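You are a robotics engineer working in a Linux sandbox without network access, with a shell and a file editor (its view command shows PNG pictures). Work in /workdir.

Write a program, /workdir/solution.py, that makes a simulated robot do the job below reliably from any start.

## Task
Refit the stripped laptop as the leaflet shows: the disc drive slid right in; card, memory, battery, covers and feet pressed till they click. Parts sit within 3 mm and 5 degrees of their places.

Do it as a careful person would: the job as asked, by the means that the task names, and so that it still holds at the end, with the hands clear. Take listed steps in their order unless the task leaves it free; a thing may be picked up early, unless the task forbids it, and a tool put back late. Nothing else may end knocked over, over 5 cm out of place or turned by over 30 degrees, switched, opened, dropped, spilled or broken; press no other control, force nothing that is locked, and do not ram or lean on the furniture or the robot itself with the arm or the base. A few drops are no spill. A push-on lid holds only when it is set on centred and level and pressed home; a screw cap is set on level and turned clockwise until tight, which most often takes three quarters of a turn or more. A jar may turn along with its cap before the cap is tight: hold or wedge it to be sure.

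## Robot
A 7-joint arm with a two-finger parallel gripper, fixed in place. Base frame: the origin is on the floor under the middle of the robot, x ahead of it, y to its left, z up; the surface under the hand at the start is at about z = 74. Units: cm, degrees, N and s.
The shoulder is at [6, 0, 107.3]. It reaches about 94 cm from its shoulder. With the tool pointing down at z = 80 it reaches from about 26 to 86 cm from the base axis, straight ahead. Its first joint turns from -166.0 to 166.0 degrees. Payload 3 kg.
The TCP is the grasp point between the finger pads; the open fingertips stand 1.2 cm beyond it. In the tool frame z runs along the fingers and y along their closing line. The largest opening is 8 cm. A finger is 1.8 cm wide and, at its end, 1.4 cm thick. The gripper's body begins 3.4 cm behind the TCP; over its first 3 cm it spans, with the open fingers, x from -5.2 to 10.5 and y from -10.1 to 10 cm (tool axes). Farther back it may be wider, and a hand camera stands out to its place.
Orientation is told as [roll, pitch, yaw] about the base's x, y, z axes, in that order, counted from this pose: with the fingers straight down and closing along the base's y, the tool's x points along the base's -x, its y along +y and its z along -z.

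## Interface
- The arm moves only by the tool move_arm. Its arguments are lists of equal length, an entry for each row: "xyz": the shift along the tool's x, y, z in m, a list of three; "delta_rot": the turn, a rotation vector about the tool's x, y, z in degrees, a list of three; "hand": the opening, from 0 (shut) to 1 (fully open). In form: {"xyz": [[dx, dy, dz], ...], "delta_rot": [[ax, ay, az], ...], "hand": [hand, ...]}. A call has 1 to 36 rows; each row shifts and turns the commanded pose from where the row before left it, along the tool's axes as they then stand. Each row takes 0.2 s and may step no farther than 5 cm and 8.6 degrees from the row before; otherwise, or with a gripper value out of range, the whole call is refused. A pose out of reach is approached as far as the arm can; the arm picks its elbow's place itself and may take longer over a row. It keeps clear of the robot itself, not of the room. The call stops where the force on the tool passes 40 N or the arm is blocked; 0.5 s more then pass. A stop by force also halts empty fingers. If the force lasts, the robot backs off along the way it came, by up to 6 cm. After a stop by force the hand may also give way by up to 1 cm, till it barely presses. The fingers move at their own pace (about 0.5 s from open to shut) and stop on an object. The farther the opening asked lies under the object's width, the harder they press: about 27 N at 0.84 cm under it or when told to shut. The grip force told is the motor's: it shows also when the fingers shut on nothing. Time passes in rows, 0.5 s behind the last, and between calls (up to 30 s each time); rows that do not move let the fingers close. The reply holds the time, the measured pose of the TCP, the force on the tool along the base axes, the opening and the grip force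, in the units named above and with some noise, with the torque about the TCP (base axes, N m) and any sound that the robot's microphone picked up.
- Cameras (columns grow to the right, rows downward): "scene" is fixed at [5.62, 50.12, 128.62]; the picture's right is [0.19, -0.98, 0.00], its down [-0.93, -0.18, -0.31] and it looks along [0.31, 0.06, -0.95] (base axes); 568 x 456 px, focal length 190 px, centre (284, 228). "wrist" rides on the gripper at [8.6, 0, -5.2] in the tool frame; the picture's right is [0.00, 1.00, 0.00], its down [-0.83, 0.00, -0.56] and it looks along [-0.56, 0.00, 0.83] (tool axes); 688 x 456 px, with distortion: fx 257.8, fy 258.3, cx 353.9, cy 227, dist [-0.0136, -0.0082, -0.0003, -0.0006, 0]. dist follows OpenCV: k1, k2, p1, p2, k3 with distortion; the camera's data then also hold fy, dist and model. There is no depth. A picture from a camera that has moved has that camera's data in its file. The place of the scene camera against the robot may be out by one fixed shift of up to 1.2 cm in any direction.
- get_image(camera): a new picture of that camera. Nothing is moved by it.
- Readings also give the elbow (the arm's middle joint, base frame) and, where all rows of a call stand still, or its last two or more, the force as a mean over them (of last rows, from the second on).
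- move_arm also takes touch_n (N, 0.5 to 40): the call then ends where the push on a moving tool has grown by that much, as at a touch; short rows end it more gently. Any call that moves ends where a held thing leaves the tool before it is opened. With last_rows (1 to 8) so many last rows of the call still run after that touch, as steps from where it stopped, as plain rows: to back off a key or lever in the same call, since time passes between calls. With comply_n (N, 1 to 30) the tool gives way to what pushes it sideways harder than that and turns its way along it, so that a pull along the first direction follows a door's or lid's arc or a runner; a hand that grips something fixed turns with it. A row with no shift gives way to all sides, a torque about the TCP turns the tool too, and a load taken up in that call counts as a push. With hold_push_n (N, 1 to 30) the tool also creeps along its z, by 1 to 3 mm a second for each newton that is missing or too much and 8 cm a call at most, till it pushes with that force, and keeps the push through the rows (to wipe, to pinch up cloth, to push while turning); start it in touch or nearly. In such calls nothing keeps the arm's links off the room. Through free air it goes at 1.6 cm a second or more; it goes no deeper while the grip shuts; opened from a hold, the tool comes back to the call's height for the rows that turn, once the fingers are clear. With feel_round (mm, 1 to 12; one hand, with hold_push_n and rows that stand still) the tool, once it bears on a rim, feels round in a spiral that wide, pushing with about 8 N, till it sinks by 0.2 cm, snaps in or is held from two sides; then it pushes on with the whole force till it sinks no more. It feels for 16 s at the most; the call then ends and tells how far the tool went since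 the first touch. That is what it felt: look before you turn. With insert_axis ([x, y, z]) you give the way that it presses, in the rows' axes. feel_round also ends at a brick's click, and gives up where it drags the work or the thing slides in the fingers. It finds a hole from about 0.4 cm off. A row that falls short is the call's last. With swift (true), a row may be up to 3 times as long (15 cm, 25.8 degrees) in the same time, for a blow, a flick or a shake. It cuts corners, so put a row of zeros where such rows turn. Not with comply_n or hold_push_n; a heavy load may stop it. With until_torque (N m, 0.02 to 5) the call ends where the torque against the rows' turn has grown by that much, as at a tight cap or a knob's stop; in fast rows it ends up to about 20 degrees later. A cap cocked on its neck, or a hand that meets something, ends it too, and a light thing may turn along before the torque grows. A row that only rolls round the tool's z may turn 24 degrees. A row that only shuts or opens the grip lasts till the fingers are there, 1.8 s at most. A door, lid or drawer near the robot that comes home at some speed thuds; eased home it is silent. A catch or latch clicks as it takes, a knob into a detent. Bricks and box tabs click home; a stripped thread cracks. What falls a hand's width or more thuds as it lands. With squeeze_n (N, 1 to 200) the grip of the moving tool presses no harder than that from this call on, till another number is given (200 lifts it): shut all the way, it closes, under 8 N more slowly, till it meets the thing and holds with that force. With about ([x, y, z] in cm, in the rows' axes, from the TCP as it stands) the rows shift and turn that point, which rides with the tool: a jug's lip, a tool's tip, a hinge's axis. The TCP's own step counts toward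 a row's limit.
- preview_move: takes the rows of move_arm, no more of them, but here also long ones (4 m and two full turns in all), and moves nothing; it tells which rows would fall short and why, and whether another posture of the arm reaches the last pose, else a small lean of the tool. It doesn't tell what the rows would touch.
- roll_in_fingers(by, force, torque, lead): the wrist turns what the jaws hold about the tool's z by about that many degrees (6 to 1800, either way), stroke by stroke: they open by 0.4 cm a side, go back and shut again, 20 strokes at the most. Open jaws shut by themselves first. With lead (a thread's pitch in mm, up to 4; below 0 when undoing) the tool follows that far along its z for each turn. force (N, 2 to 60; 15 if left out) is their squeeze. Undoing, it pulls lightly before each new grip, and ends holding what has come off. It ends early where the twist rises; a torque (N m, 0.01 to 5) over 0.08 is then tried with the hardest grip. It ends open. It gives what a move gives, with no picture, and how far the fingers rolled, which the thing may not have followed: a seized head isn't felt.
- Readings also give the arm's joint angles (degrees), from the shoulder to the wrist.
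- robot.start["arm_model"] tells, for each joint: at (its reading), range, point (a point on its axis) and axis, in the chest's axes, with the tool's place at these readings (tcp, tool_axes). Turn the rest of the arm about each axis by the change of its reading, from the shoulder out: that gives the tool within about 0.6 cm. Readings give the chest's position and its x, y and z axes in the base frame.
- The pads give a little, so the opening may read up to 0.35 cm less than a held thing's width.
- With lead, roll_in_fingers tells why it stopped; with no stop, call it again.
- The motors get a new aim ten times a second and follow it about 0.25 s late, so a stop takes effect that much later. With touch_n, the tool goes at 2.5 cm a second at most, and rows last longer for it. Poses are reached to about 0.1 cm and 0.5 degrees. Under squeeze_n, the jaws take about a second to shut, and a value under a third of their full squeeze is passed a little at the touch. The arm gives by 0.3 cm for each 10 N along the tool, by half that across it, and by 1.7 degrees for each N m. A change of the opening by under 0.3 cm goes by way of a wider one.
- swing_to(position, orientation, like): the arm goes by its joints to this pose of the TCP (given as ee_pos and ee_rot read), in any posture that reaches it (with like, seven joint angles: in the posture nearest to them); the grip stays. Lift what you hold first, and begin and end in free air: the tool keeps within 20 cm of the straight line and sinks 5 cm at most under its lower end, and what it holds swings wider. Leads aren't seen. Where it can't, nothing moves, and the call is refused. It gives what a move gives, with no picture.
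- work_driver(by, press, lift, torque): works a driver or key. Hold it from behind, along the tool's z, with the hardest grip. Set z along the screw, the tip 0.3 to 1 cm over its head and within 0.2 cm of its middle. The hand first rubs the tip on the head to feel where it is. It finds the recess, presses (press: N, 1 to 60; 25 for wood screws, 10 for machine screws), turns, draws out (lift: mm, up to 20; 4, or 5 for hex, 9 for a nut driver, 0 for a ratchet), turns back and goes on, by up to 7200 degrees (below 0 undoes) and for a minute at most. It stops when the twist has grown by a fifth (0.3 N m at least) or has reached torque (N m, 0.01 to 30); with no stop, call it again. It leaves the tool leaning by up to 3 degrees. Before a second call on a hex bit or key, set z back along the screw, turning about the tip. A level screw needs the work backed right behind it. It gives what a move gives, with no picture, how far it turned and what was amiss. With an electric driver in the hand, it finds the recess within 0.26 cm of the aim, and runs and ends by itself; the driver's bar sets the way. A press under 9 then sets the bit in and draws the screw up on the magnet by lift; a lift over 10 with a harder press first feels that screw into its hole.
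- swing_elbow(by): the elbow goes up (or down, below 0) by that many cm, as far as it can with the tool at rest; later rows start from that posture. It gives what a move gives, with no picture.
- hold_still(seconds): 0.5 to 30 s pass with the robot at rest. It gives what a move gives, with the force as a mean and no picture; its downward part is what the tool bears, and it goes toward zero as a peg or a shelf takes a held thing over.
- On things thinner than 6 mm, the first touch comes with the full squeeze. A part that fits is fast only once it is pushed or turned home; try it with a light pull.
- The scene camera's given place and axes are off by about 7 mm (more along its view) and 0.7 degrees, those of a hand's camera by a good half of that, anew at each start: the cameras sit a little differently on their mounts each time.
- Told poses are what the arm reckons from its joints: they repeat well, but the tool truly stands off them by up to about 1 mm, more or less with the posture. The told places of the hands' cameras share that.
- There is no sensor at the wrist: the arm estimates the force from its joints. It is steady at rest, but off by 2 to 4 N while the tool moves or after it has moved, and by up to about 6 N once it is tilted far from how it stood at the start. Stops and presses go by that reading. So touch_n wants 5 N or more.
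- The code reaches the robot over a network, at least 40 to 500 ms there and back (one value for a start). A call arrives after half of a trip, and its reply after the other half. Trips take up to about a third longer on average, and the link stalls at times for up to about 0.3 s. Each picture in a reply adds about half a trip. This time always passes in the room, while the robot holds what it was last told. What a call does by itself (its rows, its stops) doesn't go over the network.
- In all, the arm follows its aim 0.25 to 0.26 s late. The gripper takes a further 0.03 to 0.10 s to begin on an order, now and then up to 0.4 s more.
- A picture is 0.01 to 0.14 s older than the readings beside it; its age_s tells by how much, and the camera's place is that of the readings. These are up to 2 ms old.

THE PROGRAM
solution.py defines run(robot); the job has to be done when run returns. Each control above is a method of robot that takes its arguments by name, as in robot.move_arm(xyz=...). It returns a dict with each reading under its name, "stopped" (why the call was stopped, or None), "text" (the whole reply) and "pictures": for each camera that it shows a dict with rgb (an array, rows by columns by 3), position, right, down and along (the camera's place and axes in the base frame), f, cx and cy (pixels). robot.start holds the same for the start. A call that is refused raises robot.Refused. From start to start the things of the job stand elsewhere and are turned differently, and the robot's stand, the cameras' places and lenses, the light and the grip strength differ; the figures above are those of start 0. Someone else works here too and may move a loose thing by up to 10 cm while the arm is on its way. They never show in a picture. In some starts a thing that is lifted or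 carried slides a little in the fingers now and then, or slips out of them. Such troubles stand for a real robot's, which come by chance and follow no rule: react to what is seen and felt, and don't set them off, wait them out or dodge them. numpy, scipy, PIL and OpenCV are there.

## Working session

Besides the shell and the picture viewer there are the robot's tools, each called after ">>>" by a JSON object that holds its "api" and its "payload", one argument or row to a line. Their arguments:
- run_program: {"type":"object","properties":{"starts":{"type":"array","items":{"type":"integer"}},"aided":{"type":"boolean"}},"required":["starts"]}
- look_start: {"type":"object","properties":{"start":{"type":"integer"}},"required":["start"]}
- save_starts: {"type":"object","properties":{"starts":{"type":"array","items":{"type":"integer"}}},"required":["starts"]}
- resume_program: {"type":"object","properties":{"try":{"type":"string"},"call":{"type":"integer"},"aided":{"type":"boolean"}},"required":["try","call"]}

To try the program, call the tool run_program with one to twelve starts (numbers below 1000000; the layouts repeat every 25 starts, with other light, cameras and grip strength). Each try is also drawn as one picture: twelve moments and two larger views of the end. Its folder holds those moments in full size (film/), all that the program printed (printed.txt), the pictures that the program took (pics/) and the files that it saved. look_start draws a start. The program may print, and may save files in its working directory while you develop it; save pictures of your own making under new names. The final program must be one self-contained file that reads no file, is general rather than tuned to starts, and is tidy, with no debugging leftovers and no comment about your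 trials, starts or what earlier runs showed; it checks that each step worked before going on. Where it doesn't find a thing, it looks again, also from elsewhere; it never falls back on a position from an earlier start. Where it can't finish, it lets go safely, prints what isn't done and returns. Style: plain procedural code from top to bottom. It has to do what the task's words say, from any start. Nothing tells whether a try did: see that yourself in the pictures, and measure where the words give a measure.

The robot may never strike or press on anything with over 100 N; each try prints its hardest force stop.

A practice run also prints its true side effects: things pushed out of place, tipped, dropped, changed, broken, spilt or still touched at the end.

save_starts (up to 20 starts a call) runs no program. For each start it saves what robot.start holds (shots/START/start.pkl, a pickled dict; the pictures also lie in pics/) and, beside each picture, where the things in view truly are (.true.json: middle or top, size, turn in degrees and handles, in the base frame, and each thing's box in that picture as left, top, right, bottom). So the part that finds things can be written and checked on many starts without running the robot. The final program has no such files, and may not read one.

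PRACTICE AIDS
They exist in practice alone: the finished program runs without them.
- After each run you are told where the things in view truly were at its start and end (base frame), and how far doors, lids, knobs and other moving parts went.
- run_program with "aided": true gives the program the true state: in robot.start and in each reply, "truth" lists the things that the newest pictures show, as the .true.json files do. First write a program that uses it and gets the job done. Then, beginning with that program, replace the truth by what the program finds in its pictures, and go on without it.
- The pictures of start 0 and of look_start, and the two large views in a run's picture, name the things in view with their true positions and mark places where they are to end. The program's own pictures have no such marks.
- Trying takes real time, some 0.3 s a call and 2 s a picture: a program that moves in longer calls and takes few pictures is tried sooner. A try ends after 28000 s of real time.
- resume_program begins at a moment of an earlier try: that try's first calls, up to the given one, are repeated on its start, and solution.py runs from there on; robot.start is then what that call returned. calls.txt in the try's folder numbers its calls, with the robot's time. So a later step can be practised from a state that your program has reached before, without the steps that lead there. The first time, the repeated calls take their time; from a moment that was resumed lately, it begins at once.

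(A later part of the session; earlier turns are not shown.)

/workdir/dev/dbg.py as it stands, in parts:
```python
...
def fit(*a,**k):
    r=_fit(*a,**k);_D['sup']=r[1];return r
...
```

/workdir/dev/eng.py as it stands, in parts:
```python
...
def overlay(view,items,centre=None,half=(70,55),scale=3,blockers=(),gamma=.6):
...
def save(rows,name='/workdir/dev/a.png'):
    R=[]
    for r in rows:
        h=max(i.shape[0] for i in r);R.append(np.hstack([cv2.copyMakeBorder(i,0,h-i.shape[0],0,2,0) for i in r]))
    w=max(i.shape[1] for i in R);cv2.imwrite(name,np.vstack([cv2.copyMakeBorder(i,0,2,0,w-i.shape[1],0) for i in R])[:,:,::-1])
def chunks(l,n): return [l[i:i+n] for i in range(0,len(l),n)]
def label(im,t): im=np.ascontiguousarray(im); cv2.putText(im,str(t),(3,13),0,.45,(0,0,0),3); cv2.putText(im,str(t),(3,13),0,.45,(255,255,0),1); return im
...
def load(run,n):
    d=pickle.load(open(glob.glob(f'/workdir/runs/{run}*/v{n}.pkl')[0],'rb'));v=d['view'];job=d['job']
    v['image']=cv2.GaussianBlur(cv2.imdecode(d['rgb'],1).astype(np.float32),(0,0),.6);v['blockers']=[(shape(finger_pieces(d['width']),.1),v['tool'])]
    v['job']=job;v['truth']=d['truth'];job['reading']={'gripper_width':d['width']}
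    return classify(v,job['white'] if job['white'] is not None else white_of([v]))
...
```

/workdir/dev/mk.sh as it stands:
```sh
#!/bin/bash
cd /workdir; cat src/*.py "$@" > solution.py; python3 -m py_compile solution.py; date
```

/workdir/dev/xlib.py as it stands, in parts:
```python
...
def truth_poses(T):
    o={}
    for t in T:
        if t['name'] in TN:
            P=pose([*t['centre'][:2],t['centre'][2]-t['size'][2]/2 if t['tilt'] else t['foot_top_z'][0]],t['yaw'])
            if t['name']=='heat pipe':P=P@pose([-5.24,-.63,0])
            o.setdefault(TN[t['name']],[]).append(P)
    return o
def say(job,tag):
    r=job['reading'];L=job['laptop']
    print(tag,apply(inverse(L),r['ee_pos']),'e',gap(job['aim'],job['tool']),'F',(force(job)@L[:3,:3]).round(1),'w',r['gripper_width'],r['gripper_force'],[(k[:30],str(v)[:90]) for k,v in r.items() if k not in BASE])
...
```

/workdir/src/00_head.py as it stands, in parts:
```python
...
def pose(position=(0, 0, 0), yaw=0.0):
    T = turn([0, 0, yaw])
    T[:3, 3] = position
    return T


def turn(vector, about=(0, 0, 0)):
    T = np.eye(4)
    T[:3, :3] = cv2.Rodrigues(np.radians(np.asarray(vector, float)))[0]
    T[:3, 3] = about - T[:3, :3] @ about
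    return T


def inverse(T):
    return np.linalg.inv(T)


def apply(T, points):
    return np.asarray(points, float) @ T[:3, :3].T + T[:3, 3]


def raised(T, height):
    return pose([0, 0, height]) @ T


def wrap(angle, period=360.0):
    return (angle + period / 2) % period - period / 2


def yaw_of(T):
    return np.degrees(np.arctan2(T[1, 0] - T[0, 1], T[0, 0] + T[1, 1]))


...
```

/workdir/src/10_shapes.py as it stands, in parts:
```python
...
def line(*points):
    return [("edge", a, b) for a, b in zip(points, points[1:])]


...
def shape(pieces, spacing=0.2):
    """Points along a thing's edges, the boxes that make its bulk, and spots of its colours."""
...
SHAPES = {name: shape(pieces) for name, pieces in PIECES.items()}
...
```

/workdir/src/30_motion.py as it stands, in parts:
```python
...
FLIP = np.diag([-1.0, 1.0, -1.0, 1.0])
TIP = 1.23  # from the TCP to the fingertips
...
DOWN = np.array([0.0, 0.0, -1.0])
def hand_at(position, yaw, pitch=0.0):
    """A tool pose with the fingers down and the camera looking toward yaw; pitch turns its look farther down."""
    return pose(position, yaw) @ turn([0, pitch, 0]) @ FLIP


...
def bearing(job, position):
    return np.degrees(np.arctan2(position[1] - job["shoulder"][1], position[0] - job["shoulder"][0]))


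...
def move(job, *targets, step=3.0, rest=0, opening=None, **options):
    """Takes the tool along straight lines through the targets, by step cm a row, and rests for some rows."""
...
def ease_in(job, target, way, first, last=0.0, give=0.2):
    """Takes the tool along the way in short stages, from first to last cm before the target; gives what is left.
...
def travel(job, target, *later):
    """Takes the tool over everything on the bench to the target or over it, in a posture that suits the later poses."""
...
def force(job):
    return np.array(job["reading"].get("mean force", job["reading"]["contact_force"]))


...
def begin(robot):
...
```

View /workdir/dev/a.png

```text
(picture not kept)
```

```bash
cd /workdir && cat > dev/e10.py <<'E'
def run(robot):
    job=begin(robot);P=truth_poses(robot.start['truth']);L=P['heat pipe'][0]@pose([31.3+5.24,-15.25+.63,-1.3]);job['laptop']=L
    def tr():
        r=robot.get_image(camera='wrist');t=[t for t in r['truth'] if 'drive' in t['name']][0]
        print('   drive',apply(inverse(L),t['centre']),wrap(t['yaw']-yaw_of(L)),t['tilt']);return pose([*t['centre'][:2],L[2,3]+1.5],t['yaw'])
    D=P['drive'][0];D[2,3]=L[2,3]+1.5;need=wrap(yaw_of(L)-yaw_of(D))
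    T=hand_at(D[:3,3]+[0,0,1.28+TIP],bearing(job,D[:3,3])+20-need/2)
    print(travel(job,T));tr()
    for depth,a in((.3,need/3),(.6,need/3),(.9,need/3)):
        ease_in(job,T,DOWN,.5,-depth,give=2);say(job,'pressed')
        T=turn([0,0,a],T[:3,3])@T;move(job,turn([0,0,a],T[:3,3])@job['aim'],step=.5);say(job,'turned %.0f'%a);tr()
    x,y,_=apply(inverse(L),T[:3,3])
    ease_in(job,T,DOWN,.5,-.5,give=2)
    move(job,pose(L[:3,:2]@[-28-x,-5-y])@job['aim'],step=.4);say(job,'moved');tr()
    move(job,raised(job['aim'],5));tr()
E
dev/mk.sh dev/xlib.py dev/e10.py
```

```text
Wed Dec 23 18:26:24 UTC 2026
```

>>> {"api": "run_program", "payload": {
  "starts": [2],
  "aided": true
}}

```text
start 2: the program ran to its end; ended at 43 s after 40 calls; force stops 1, the hardest at 40 N; side effects: none; picture: runs/019_start2/film.png
truly, at the start (base frame, cm): laptop processor middle [31.2, -14.9, 75.5], turned -88.0 degrees; heat pipe middle [58.8, 40.3, 75.9], turned -90.0 degrees; laptop fan middle [31.6, -22.3, 75.8], turned -89.0 degrees; small solid-state disk middle [40.7, -29.2, 75.7], turned 0.0 degrees; slim disc drive middle [35.3, 39.2, 76.2], turned 4.0 degrees; wireless card middle [31.7, -29.4, 75.5], turned -100.0 degrees; laptop memory stick middle [39.7, -15.2, 75.4], turned -89.0 degrees; laptop memory stick middle [40.8, -21.1, 75.4], turned -92.0 degrees; long battery pack middle [36.1, 58.0, 75.3], turned 63.0 degrees; vented bay cover middle [50.0, 37.1, 75.8], turned -87.0 degrees; plain bay cover middle [56.5, -21.2, 75.8], turned -90.0 degrees; push-in foot middle [62.2, 8.5, 74.8], turned 87.0 degrees; push-in foot middle [60.4, 14.2, 74.8], turned 19.0 degrees; stripped laptop middle [43.5, 9.0, 75.6], turned -90.0 degrees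; leaflet middle [76.5, 0.1, 87.3], turned -88.0 degrees
truly, at the end (base frame, cm): laptop processor middle [31.2, -14.9, 75.5], turned -88.0 degrees; heat pipe middle [58.8, 40.3, 75.9], turned -90.0 degrees; laptop fan middle [31.6, -22.3, 75.8], turned -89.0 degrees; small solid-state disk middle [40.7, -29.2, 75.7], turned 0.0 degrees; slim disc drive middle [38.4, 37.5, 76.2], turned -59.0 degrees; wireless card middle [31.7, -29.4, 75.5], turned -100.0 degrees; laptop memory stick middle [39.7, -15.2, 75.4], turned -89.0 degrees; laptop memory stick middle [40.8, -21.1, 75.4], turned -92.0 degrees; long battery pack middle [37.0, 59.1, 75.3], turned 68.0 degrees; vented bay cover middle [50.6, 37.0, 75.8], turned -84.0 degrees; plain bay cover middle [56.5, -21.2, 75.8], turned -90.0 degrees; push-in foot middle [62.2, 8.5, 74.8], turned 87.0 degrees; push-in foot middle [60.4, 14.2, 74.8], turned 19.0 degrees; stripped laptop middle [43.5, 9.0, 75.6], turned -90.0 degrees; cooler fan middle [50.5, 70.8, 75.0], turned -90.0 degrees; storage stick middle [36.0, 80.5, 75.4], turned -90.0 degrees
True
   drive [-30.2   -8.25   2.2 ] 94.0 0
pressed [-30.24  -8.2    4.04] e [ 0.07  0.06  0.28  0.14 -0.04 -0.15] F [-0.5 -0.6  6.4] w 7.95 0.0 []
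turned -31 [-30.25  -8.25   4.05] e [0. 0. 0. 0. 0. 0.] F [0.  1.6 0.2] w 8.01 0.0 [('stopped in row 3', 'the force on the tool passed its limit at 40 N (the readings are from after the stop); the')]
   drive [-30.2   -8.35   2.2 ] 92.0 0
pressed [-30.22  -8.26   4.02] e [ 0.05  0.01  0.6   0.2  -0.    0.18] F [ 4.2 -2.3 16.3] w 7.98 0.0 []
turned -31 [-30.37  -8.2    4.03] e [ 0.1   0.13  0.61  0.34 -0.21  0.42] F [ 1.5 -0.6 14.8] w 7.98 0.1 []
   drive [-30.4   -8.25   2.2 ] 62.0 0
pressed [-30.2   -8.2    4.01] e [ 0.05  0.    0.9   0.25 -0.16  0.22] F [ 7.6 -4.  23.6] w 7.98 0.1 []
turned -31 [-30.43  -8.02   4.02] e [ 0.23  0.23  0.91  0.22 -0.22  0.25] F [ 0.2  0.1 20.2] w 7.98 0.0 []
   drive [-30.5   -8.05   2.2 ] 31.0 0
moved [-28.16  -5.04   4.  ] e [ 0.    0.12  0.49  0.18 -0.14 -0.25] F [ 1.1  0.3 12.7] w 8.01 0.1 []
   drive [-28.5   -5.15   2.2 ] 31.0 0
   drive [-28.5   -5.15   2.2 ] 31.0 0
```

```bash
cd /workdir && ls runs/019_start2/pics runs/019_start2/film | head -40; sed -n 1,14p runs/019_start2/calls.txt | cut -c1-200; python3 - <<'E'
import cv2,glob,numpy as np
f=sorted(glob.glob('/workdir/runs/019_start2/pics/*wrist.png'));print(f)
im=[cv2.imread(x)[::-1,::-1] for x in (f[1],f[2],f[3],f[-1])]
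cv2.imwrite('/workdir/dev/a.png',np.vstack([np.hstack(im[:2]),np.hstack(im[2:])]))
E
```

```text
runs/019_start2/film:
00_0s.png
01_5s.png
02_11s.png
03_11s.png
04_17s.png
05_22s.png
06_27s.png
07_33s.png
08_38s.png
09_38s.png
10_43s.png
11_43s.png

runs/019_start2/pics:
000_scene.json
000_scene.png
000_wrist.json
000_wrist.png
006_wrist.json
006_wrist.png
016_wrist.json
016_wrist.png
026_wrist.json
026_wrist.png
036_wrist.json
036_wrist.png
045_wrist.json
045_wrist.png
047_wrist.json
047_wrist.png
1 1.3 s swing_to
2 2.5 s swing_to
3 3.8 s swing_to
4 5.3 s swing_to
5 5.5 s get_image
6 7.4 s move_arm
7 8.2 s move_arm
8 9.1 s move_arm
9 9.9 s move_arm
10 11.0 s move_arm
11 12.0 s move_arm
12 13.1 s move_arm
13 14.3 s move_arm
14 14.4 s get_image
['/workdir/runs/019_start2/pics/000_wrist.png', '/workdir/runs/019_start2/pics/006_wrist.png', '/workdir/runs/019_start2/pics/016_wrist.png', '/workdir/runs/019_start2/pics/026_wrist.png', '/workdir/runs/019_start2/pics/036_wrist.png', '/workdir/runs/019_start2/pics/045_wrist.png', '/workdir/runs/019_start2/pics/047_wrist.png']
```

View /workdir/dev/a.png

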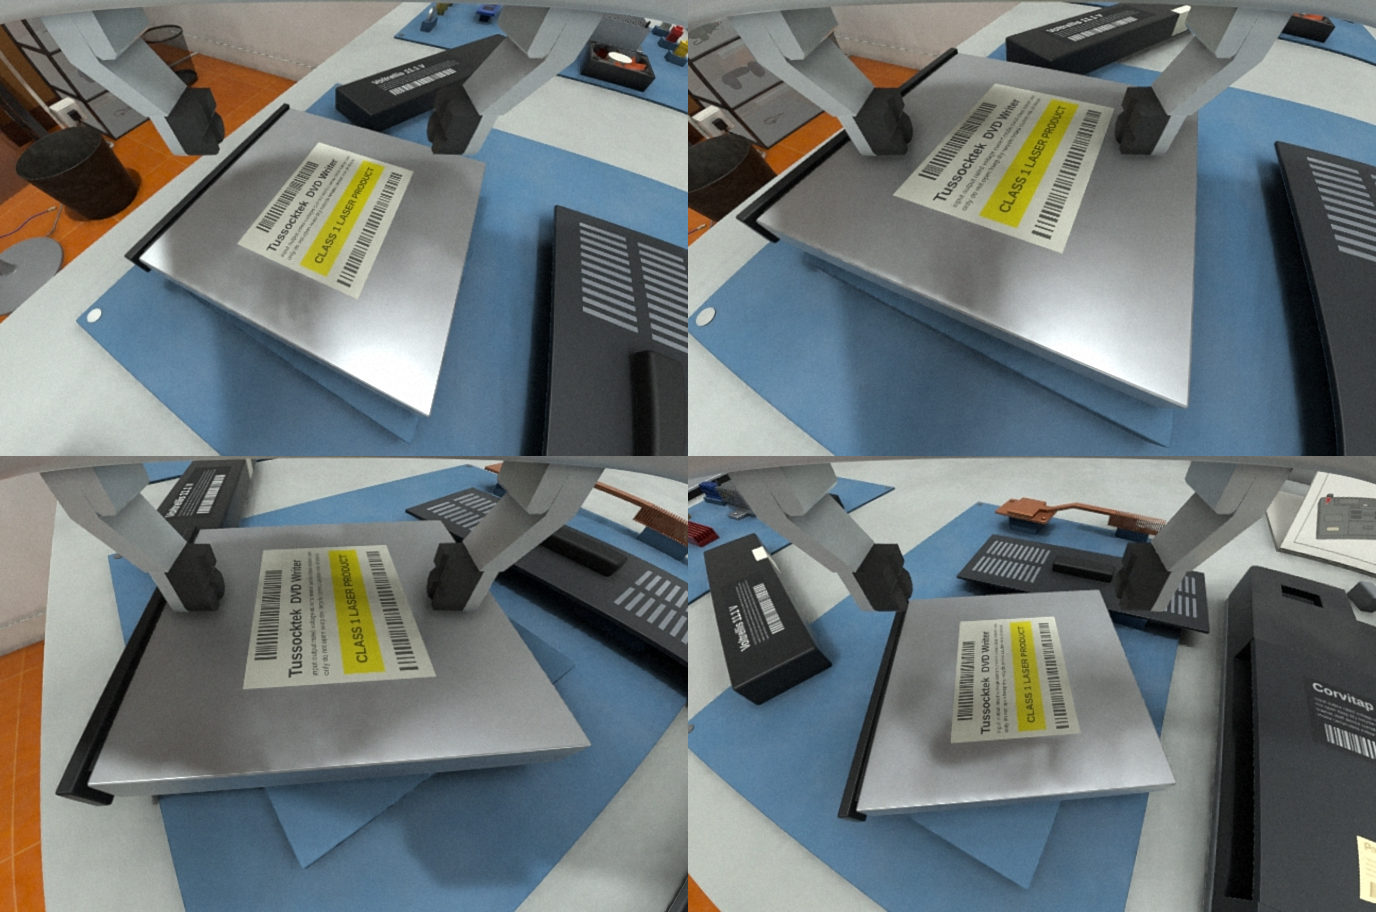

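```bash
cd /workdir && cat > dev/e10.py <<'E'
def run(robot):
    job=begin(robot);P=truth_poses(robot.start['truth']);L=P['heat pipe'][0]@pose([31.3+5.24,-15.25+.63,-1.3]);job['laptop']=L
    def tr():
        r=robot.get_image(camera='wrist');t=[t for t in r['truth'] if 'drive' in t['name']][0]
        D=pose(t['centre'],t['yaw']);R=inverse(job['tool']@FLIP)@D;return R[:2,3],round(yaw_of(R)),t['tilt']
    D=P['drive'][0];D[2,3]=L[2,3]+1.5
    T=hand_at(D[:3,3]+[0,0,1.28+TIP],bearing(job,D[:3,3])+60)
    travel(job,T);print(tr())
    for depth,step in((.3,.5),(.3,.25),(.15,.25),(.15,.5),(.45,.25),(.45,.5),(.3,.5)):
        ease_in(job,T,DOWN,.3,-depth,give=2);o=[force(job)[2]]
        for a in(-40,40,-10,10):
            ok=move(job,turn([0,0,a],T[:3,3])@job['aim'],step=step);o+=[ok,force(job)[2]]
        print(depth,step,*o,tr())
E
dev/mk.sh dev/xlib.py dev/e10.py; python3 - <<'E'
exec(open('/workdir/dev/eng.py').read())
pcs=line((-16.67,-10.05,1.47),(-16.67,2.85,1.47),(-16.67,2.85,2.85),(-16.67,-10.05,2.85),(-16.67,-10.05,1.47));M=shape(pcs)
o=[]
for r,n in(('018_start4',369),('018_start21',496),('014',303)):
    import glob
    fs=sorted(glob.glob(f'/workdir/runs/{r}*/v*.pkl'),key=lambda f:abs(int(f.split('/v')[-1][:-4])-n));n=int(fs[0].split('/v')[-1][:-4])
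    v=load(r,n);job=v['job'];L=fit(SHAPES['laptop'],job['laptop'],[v],[.3,.3,.03,.01,.01,1])[0]
    for y in(-10,2.8): o.append(label(overlay(v,[(M,L)],apply(L,[-16.67,y,2.2]),half=(40,30),scale=5,gamma=.45),n))
save(chunks(o[::2]+o[1::2],3))
E
```

```text
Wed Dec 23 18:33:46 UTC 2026
```

>>> {"api": "run_program", "payload": {
  "starts": [2],
  "aided": true
}}

```text
start 2: the program ran to its end; ended at 106 s after 68 calls; force stops 5, the hardest at 40 N; side effects: lap drive is still touched; picture: runs/020_start2/film.png
truly, at the start (base frame, cm): laptop processor middle [31.2, -14.9, 75.5], turned -88.0 degrees; heat pipe middle [58.8, 40.3, 75.9], turned -90.0 degrees; laptop fan middle [31.6, -22.3, 75.8], turned -89.0 degrees; small solid-state disk middle [40.7, -29.2, 75.7], turned 0.0 degrees; slim disc drive middle [35.3, 39.2, 76.2], turned 4.0 degrees; wireless card middle [31.7, -29.4, 75.5], turned -100.0 degrees; laptop memory stick middle [39.7, -15.2, 75.4], turned -89.0 degrees; laptop memory stick middle [40.8, -21.1, 75.4], turned -92.0 degrees; long battery pack middle [36.1, 58.0, 75.3], turned 63.0 degrees; vented bay cover middle [50.0, 37.1, 75.8], turned -87.0 degrees; plain bay cover middle [56.5, -21.2, 75.8], turned -90.0 degrees; push-in foot middle [62.2, 8.5, 74.8], turned 87.0 degrees; push-in foot middle [60.4, 14.2, 74.8], turned 19.0 degrees; stripped laptop middle [43.5, 9.0, 75.6], turned -90.0 degrees; leaflet middle [76.5, 0.1, 87.3], turned -88.0 degrees
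truly, at the end (base frame, cm): laptop processor middle [31.2, -14.9, 75.5], turned -88.0 degrees; heat pipe middle [58.8, 40.3, 75.9], turned -90.0 degrees; laptop fan middle [31.6, -22.3, 75.8], turned -89.0 degrees; small solid-state disk middle [40.7, -29.2, 75.7], turned 0.0 degrees; slim disc drive middle [35.4, 38.6, 76.2], turned -27.0 degrees; wireless card middle [31.7, -29.4, 75.5], turned -100.0 degrees; laptop memory stick middle [39.7, -15.2, 75.4], turned -89.0 degrees; laptop memory stick middle [40.8, -21.1, 75.4], turned -92.0 degrees; long battery pack middle [36.3, 58.2, 75.3], turned 64.0 degrees; vented bay cover middle [50.0, 37.1, 75.8], turned -87.0 degrees; plain bay cover middle [56.5, -21.2, 75.8], turned -90.0 degrees; push-in foot middle [62.2, 8.5, 74.8], turned 87.0 degrees; push-in foot middle [60.4, 14.2, 74.8], turned 19.0 degrees; stripped laptop middle [43.5, 9.0, 75.6], turned -90.0 degrees; cooler fan middle [50.5, 70.8, 75.0], turned -90.0 degrees
(array([ 0.  , -0.02]), -109, 0)
0.3 0.5 7.3 False 1.6 True -0.8 True 0.2 True 0.3 (array([0.01, 0.1 ]), -143, 0)
0.3 0.25 8.1 False 3.1 True 0.6 True 1.4 True 1.3 (array([-0.03,  0.03]), -144, 0)
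0.15 0.25 4.0 True 6.7 True 6.8 True 7.9 False -0.8 (array([-0.12, -0.11]), -100, 0)
0.15 0.5 3.8 False 1.4 True 0.4 True -0.1 True 0.8 (array([-0.29, -0.05]), -126, 0)
0.45 0.25 9.5 True 12.1 True 10.9 True 12.7 True 11.3 (array([-0.57,  0.19]), -134, 0)
0.45 0.5 10.1 False 1.3 True -0.2 True -1.1 True 0.1 (array([-0.27,  0.33]), -171, 0)
0.3 0.5 8.3 True 8.4 True 9.6 True 11.3 True 8.6 (array([-0.64,  0.16]), -140, 0)
```

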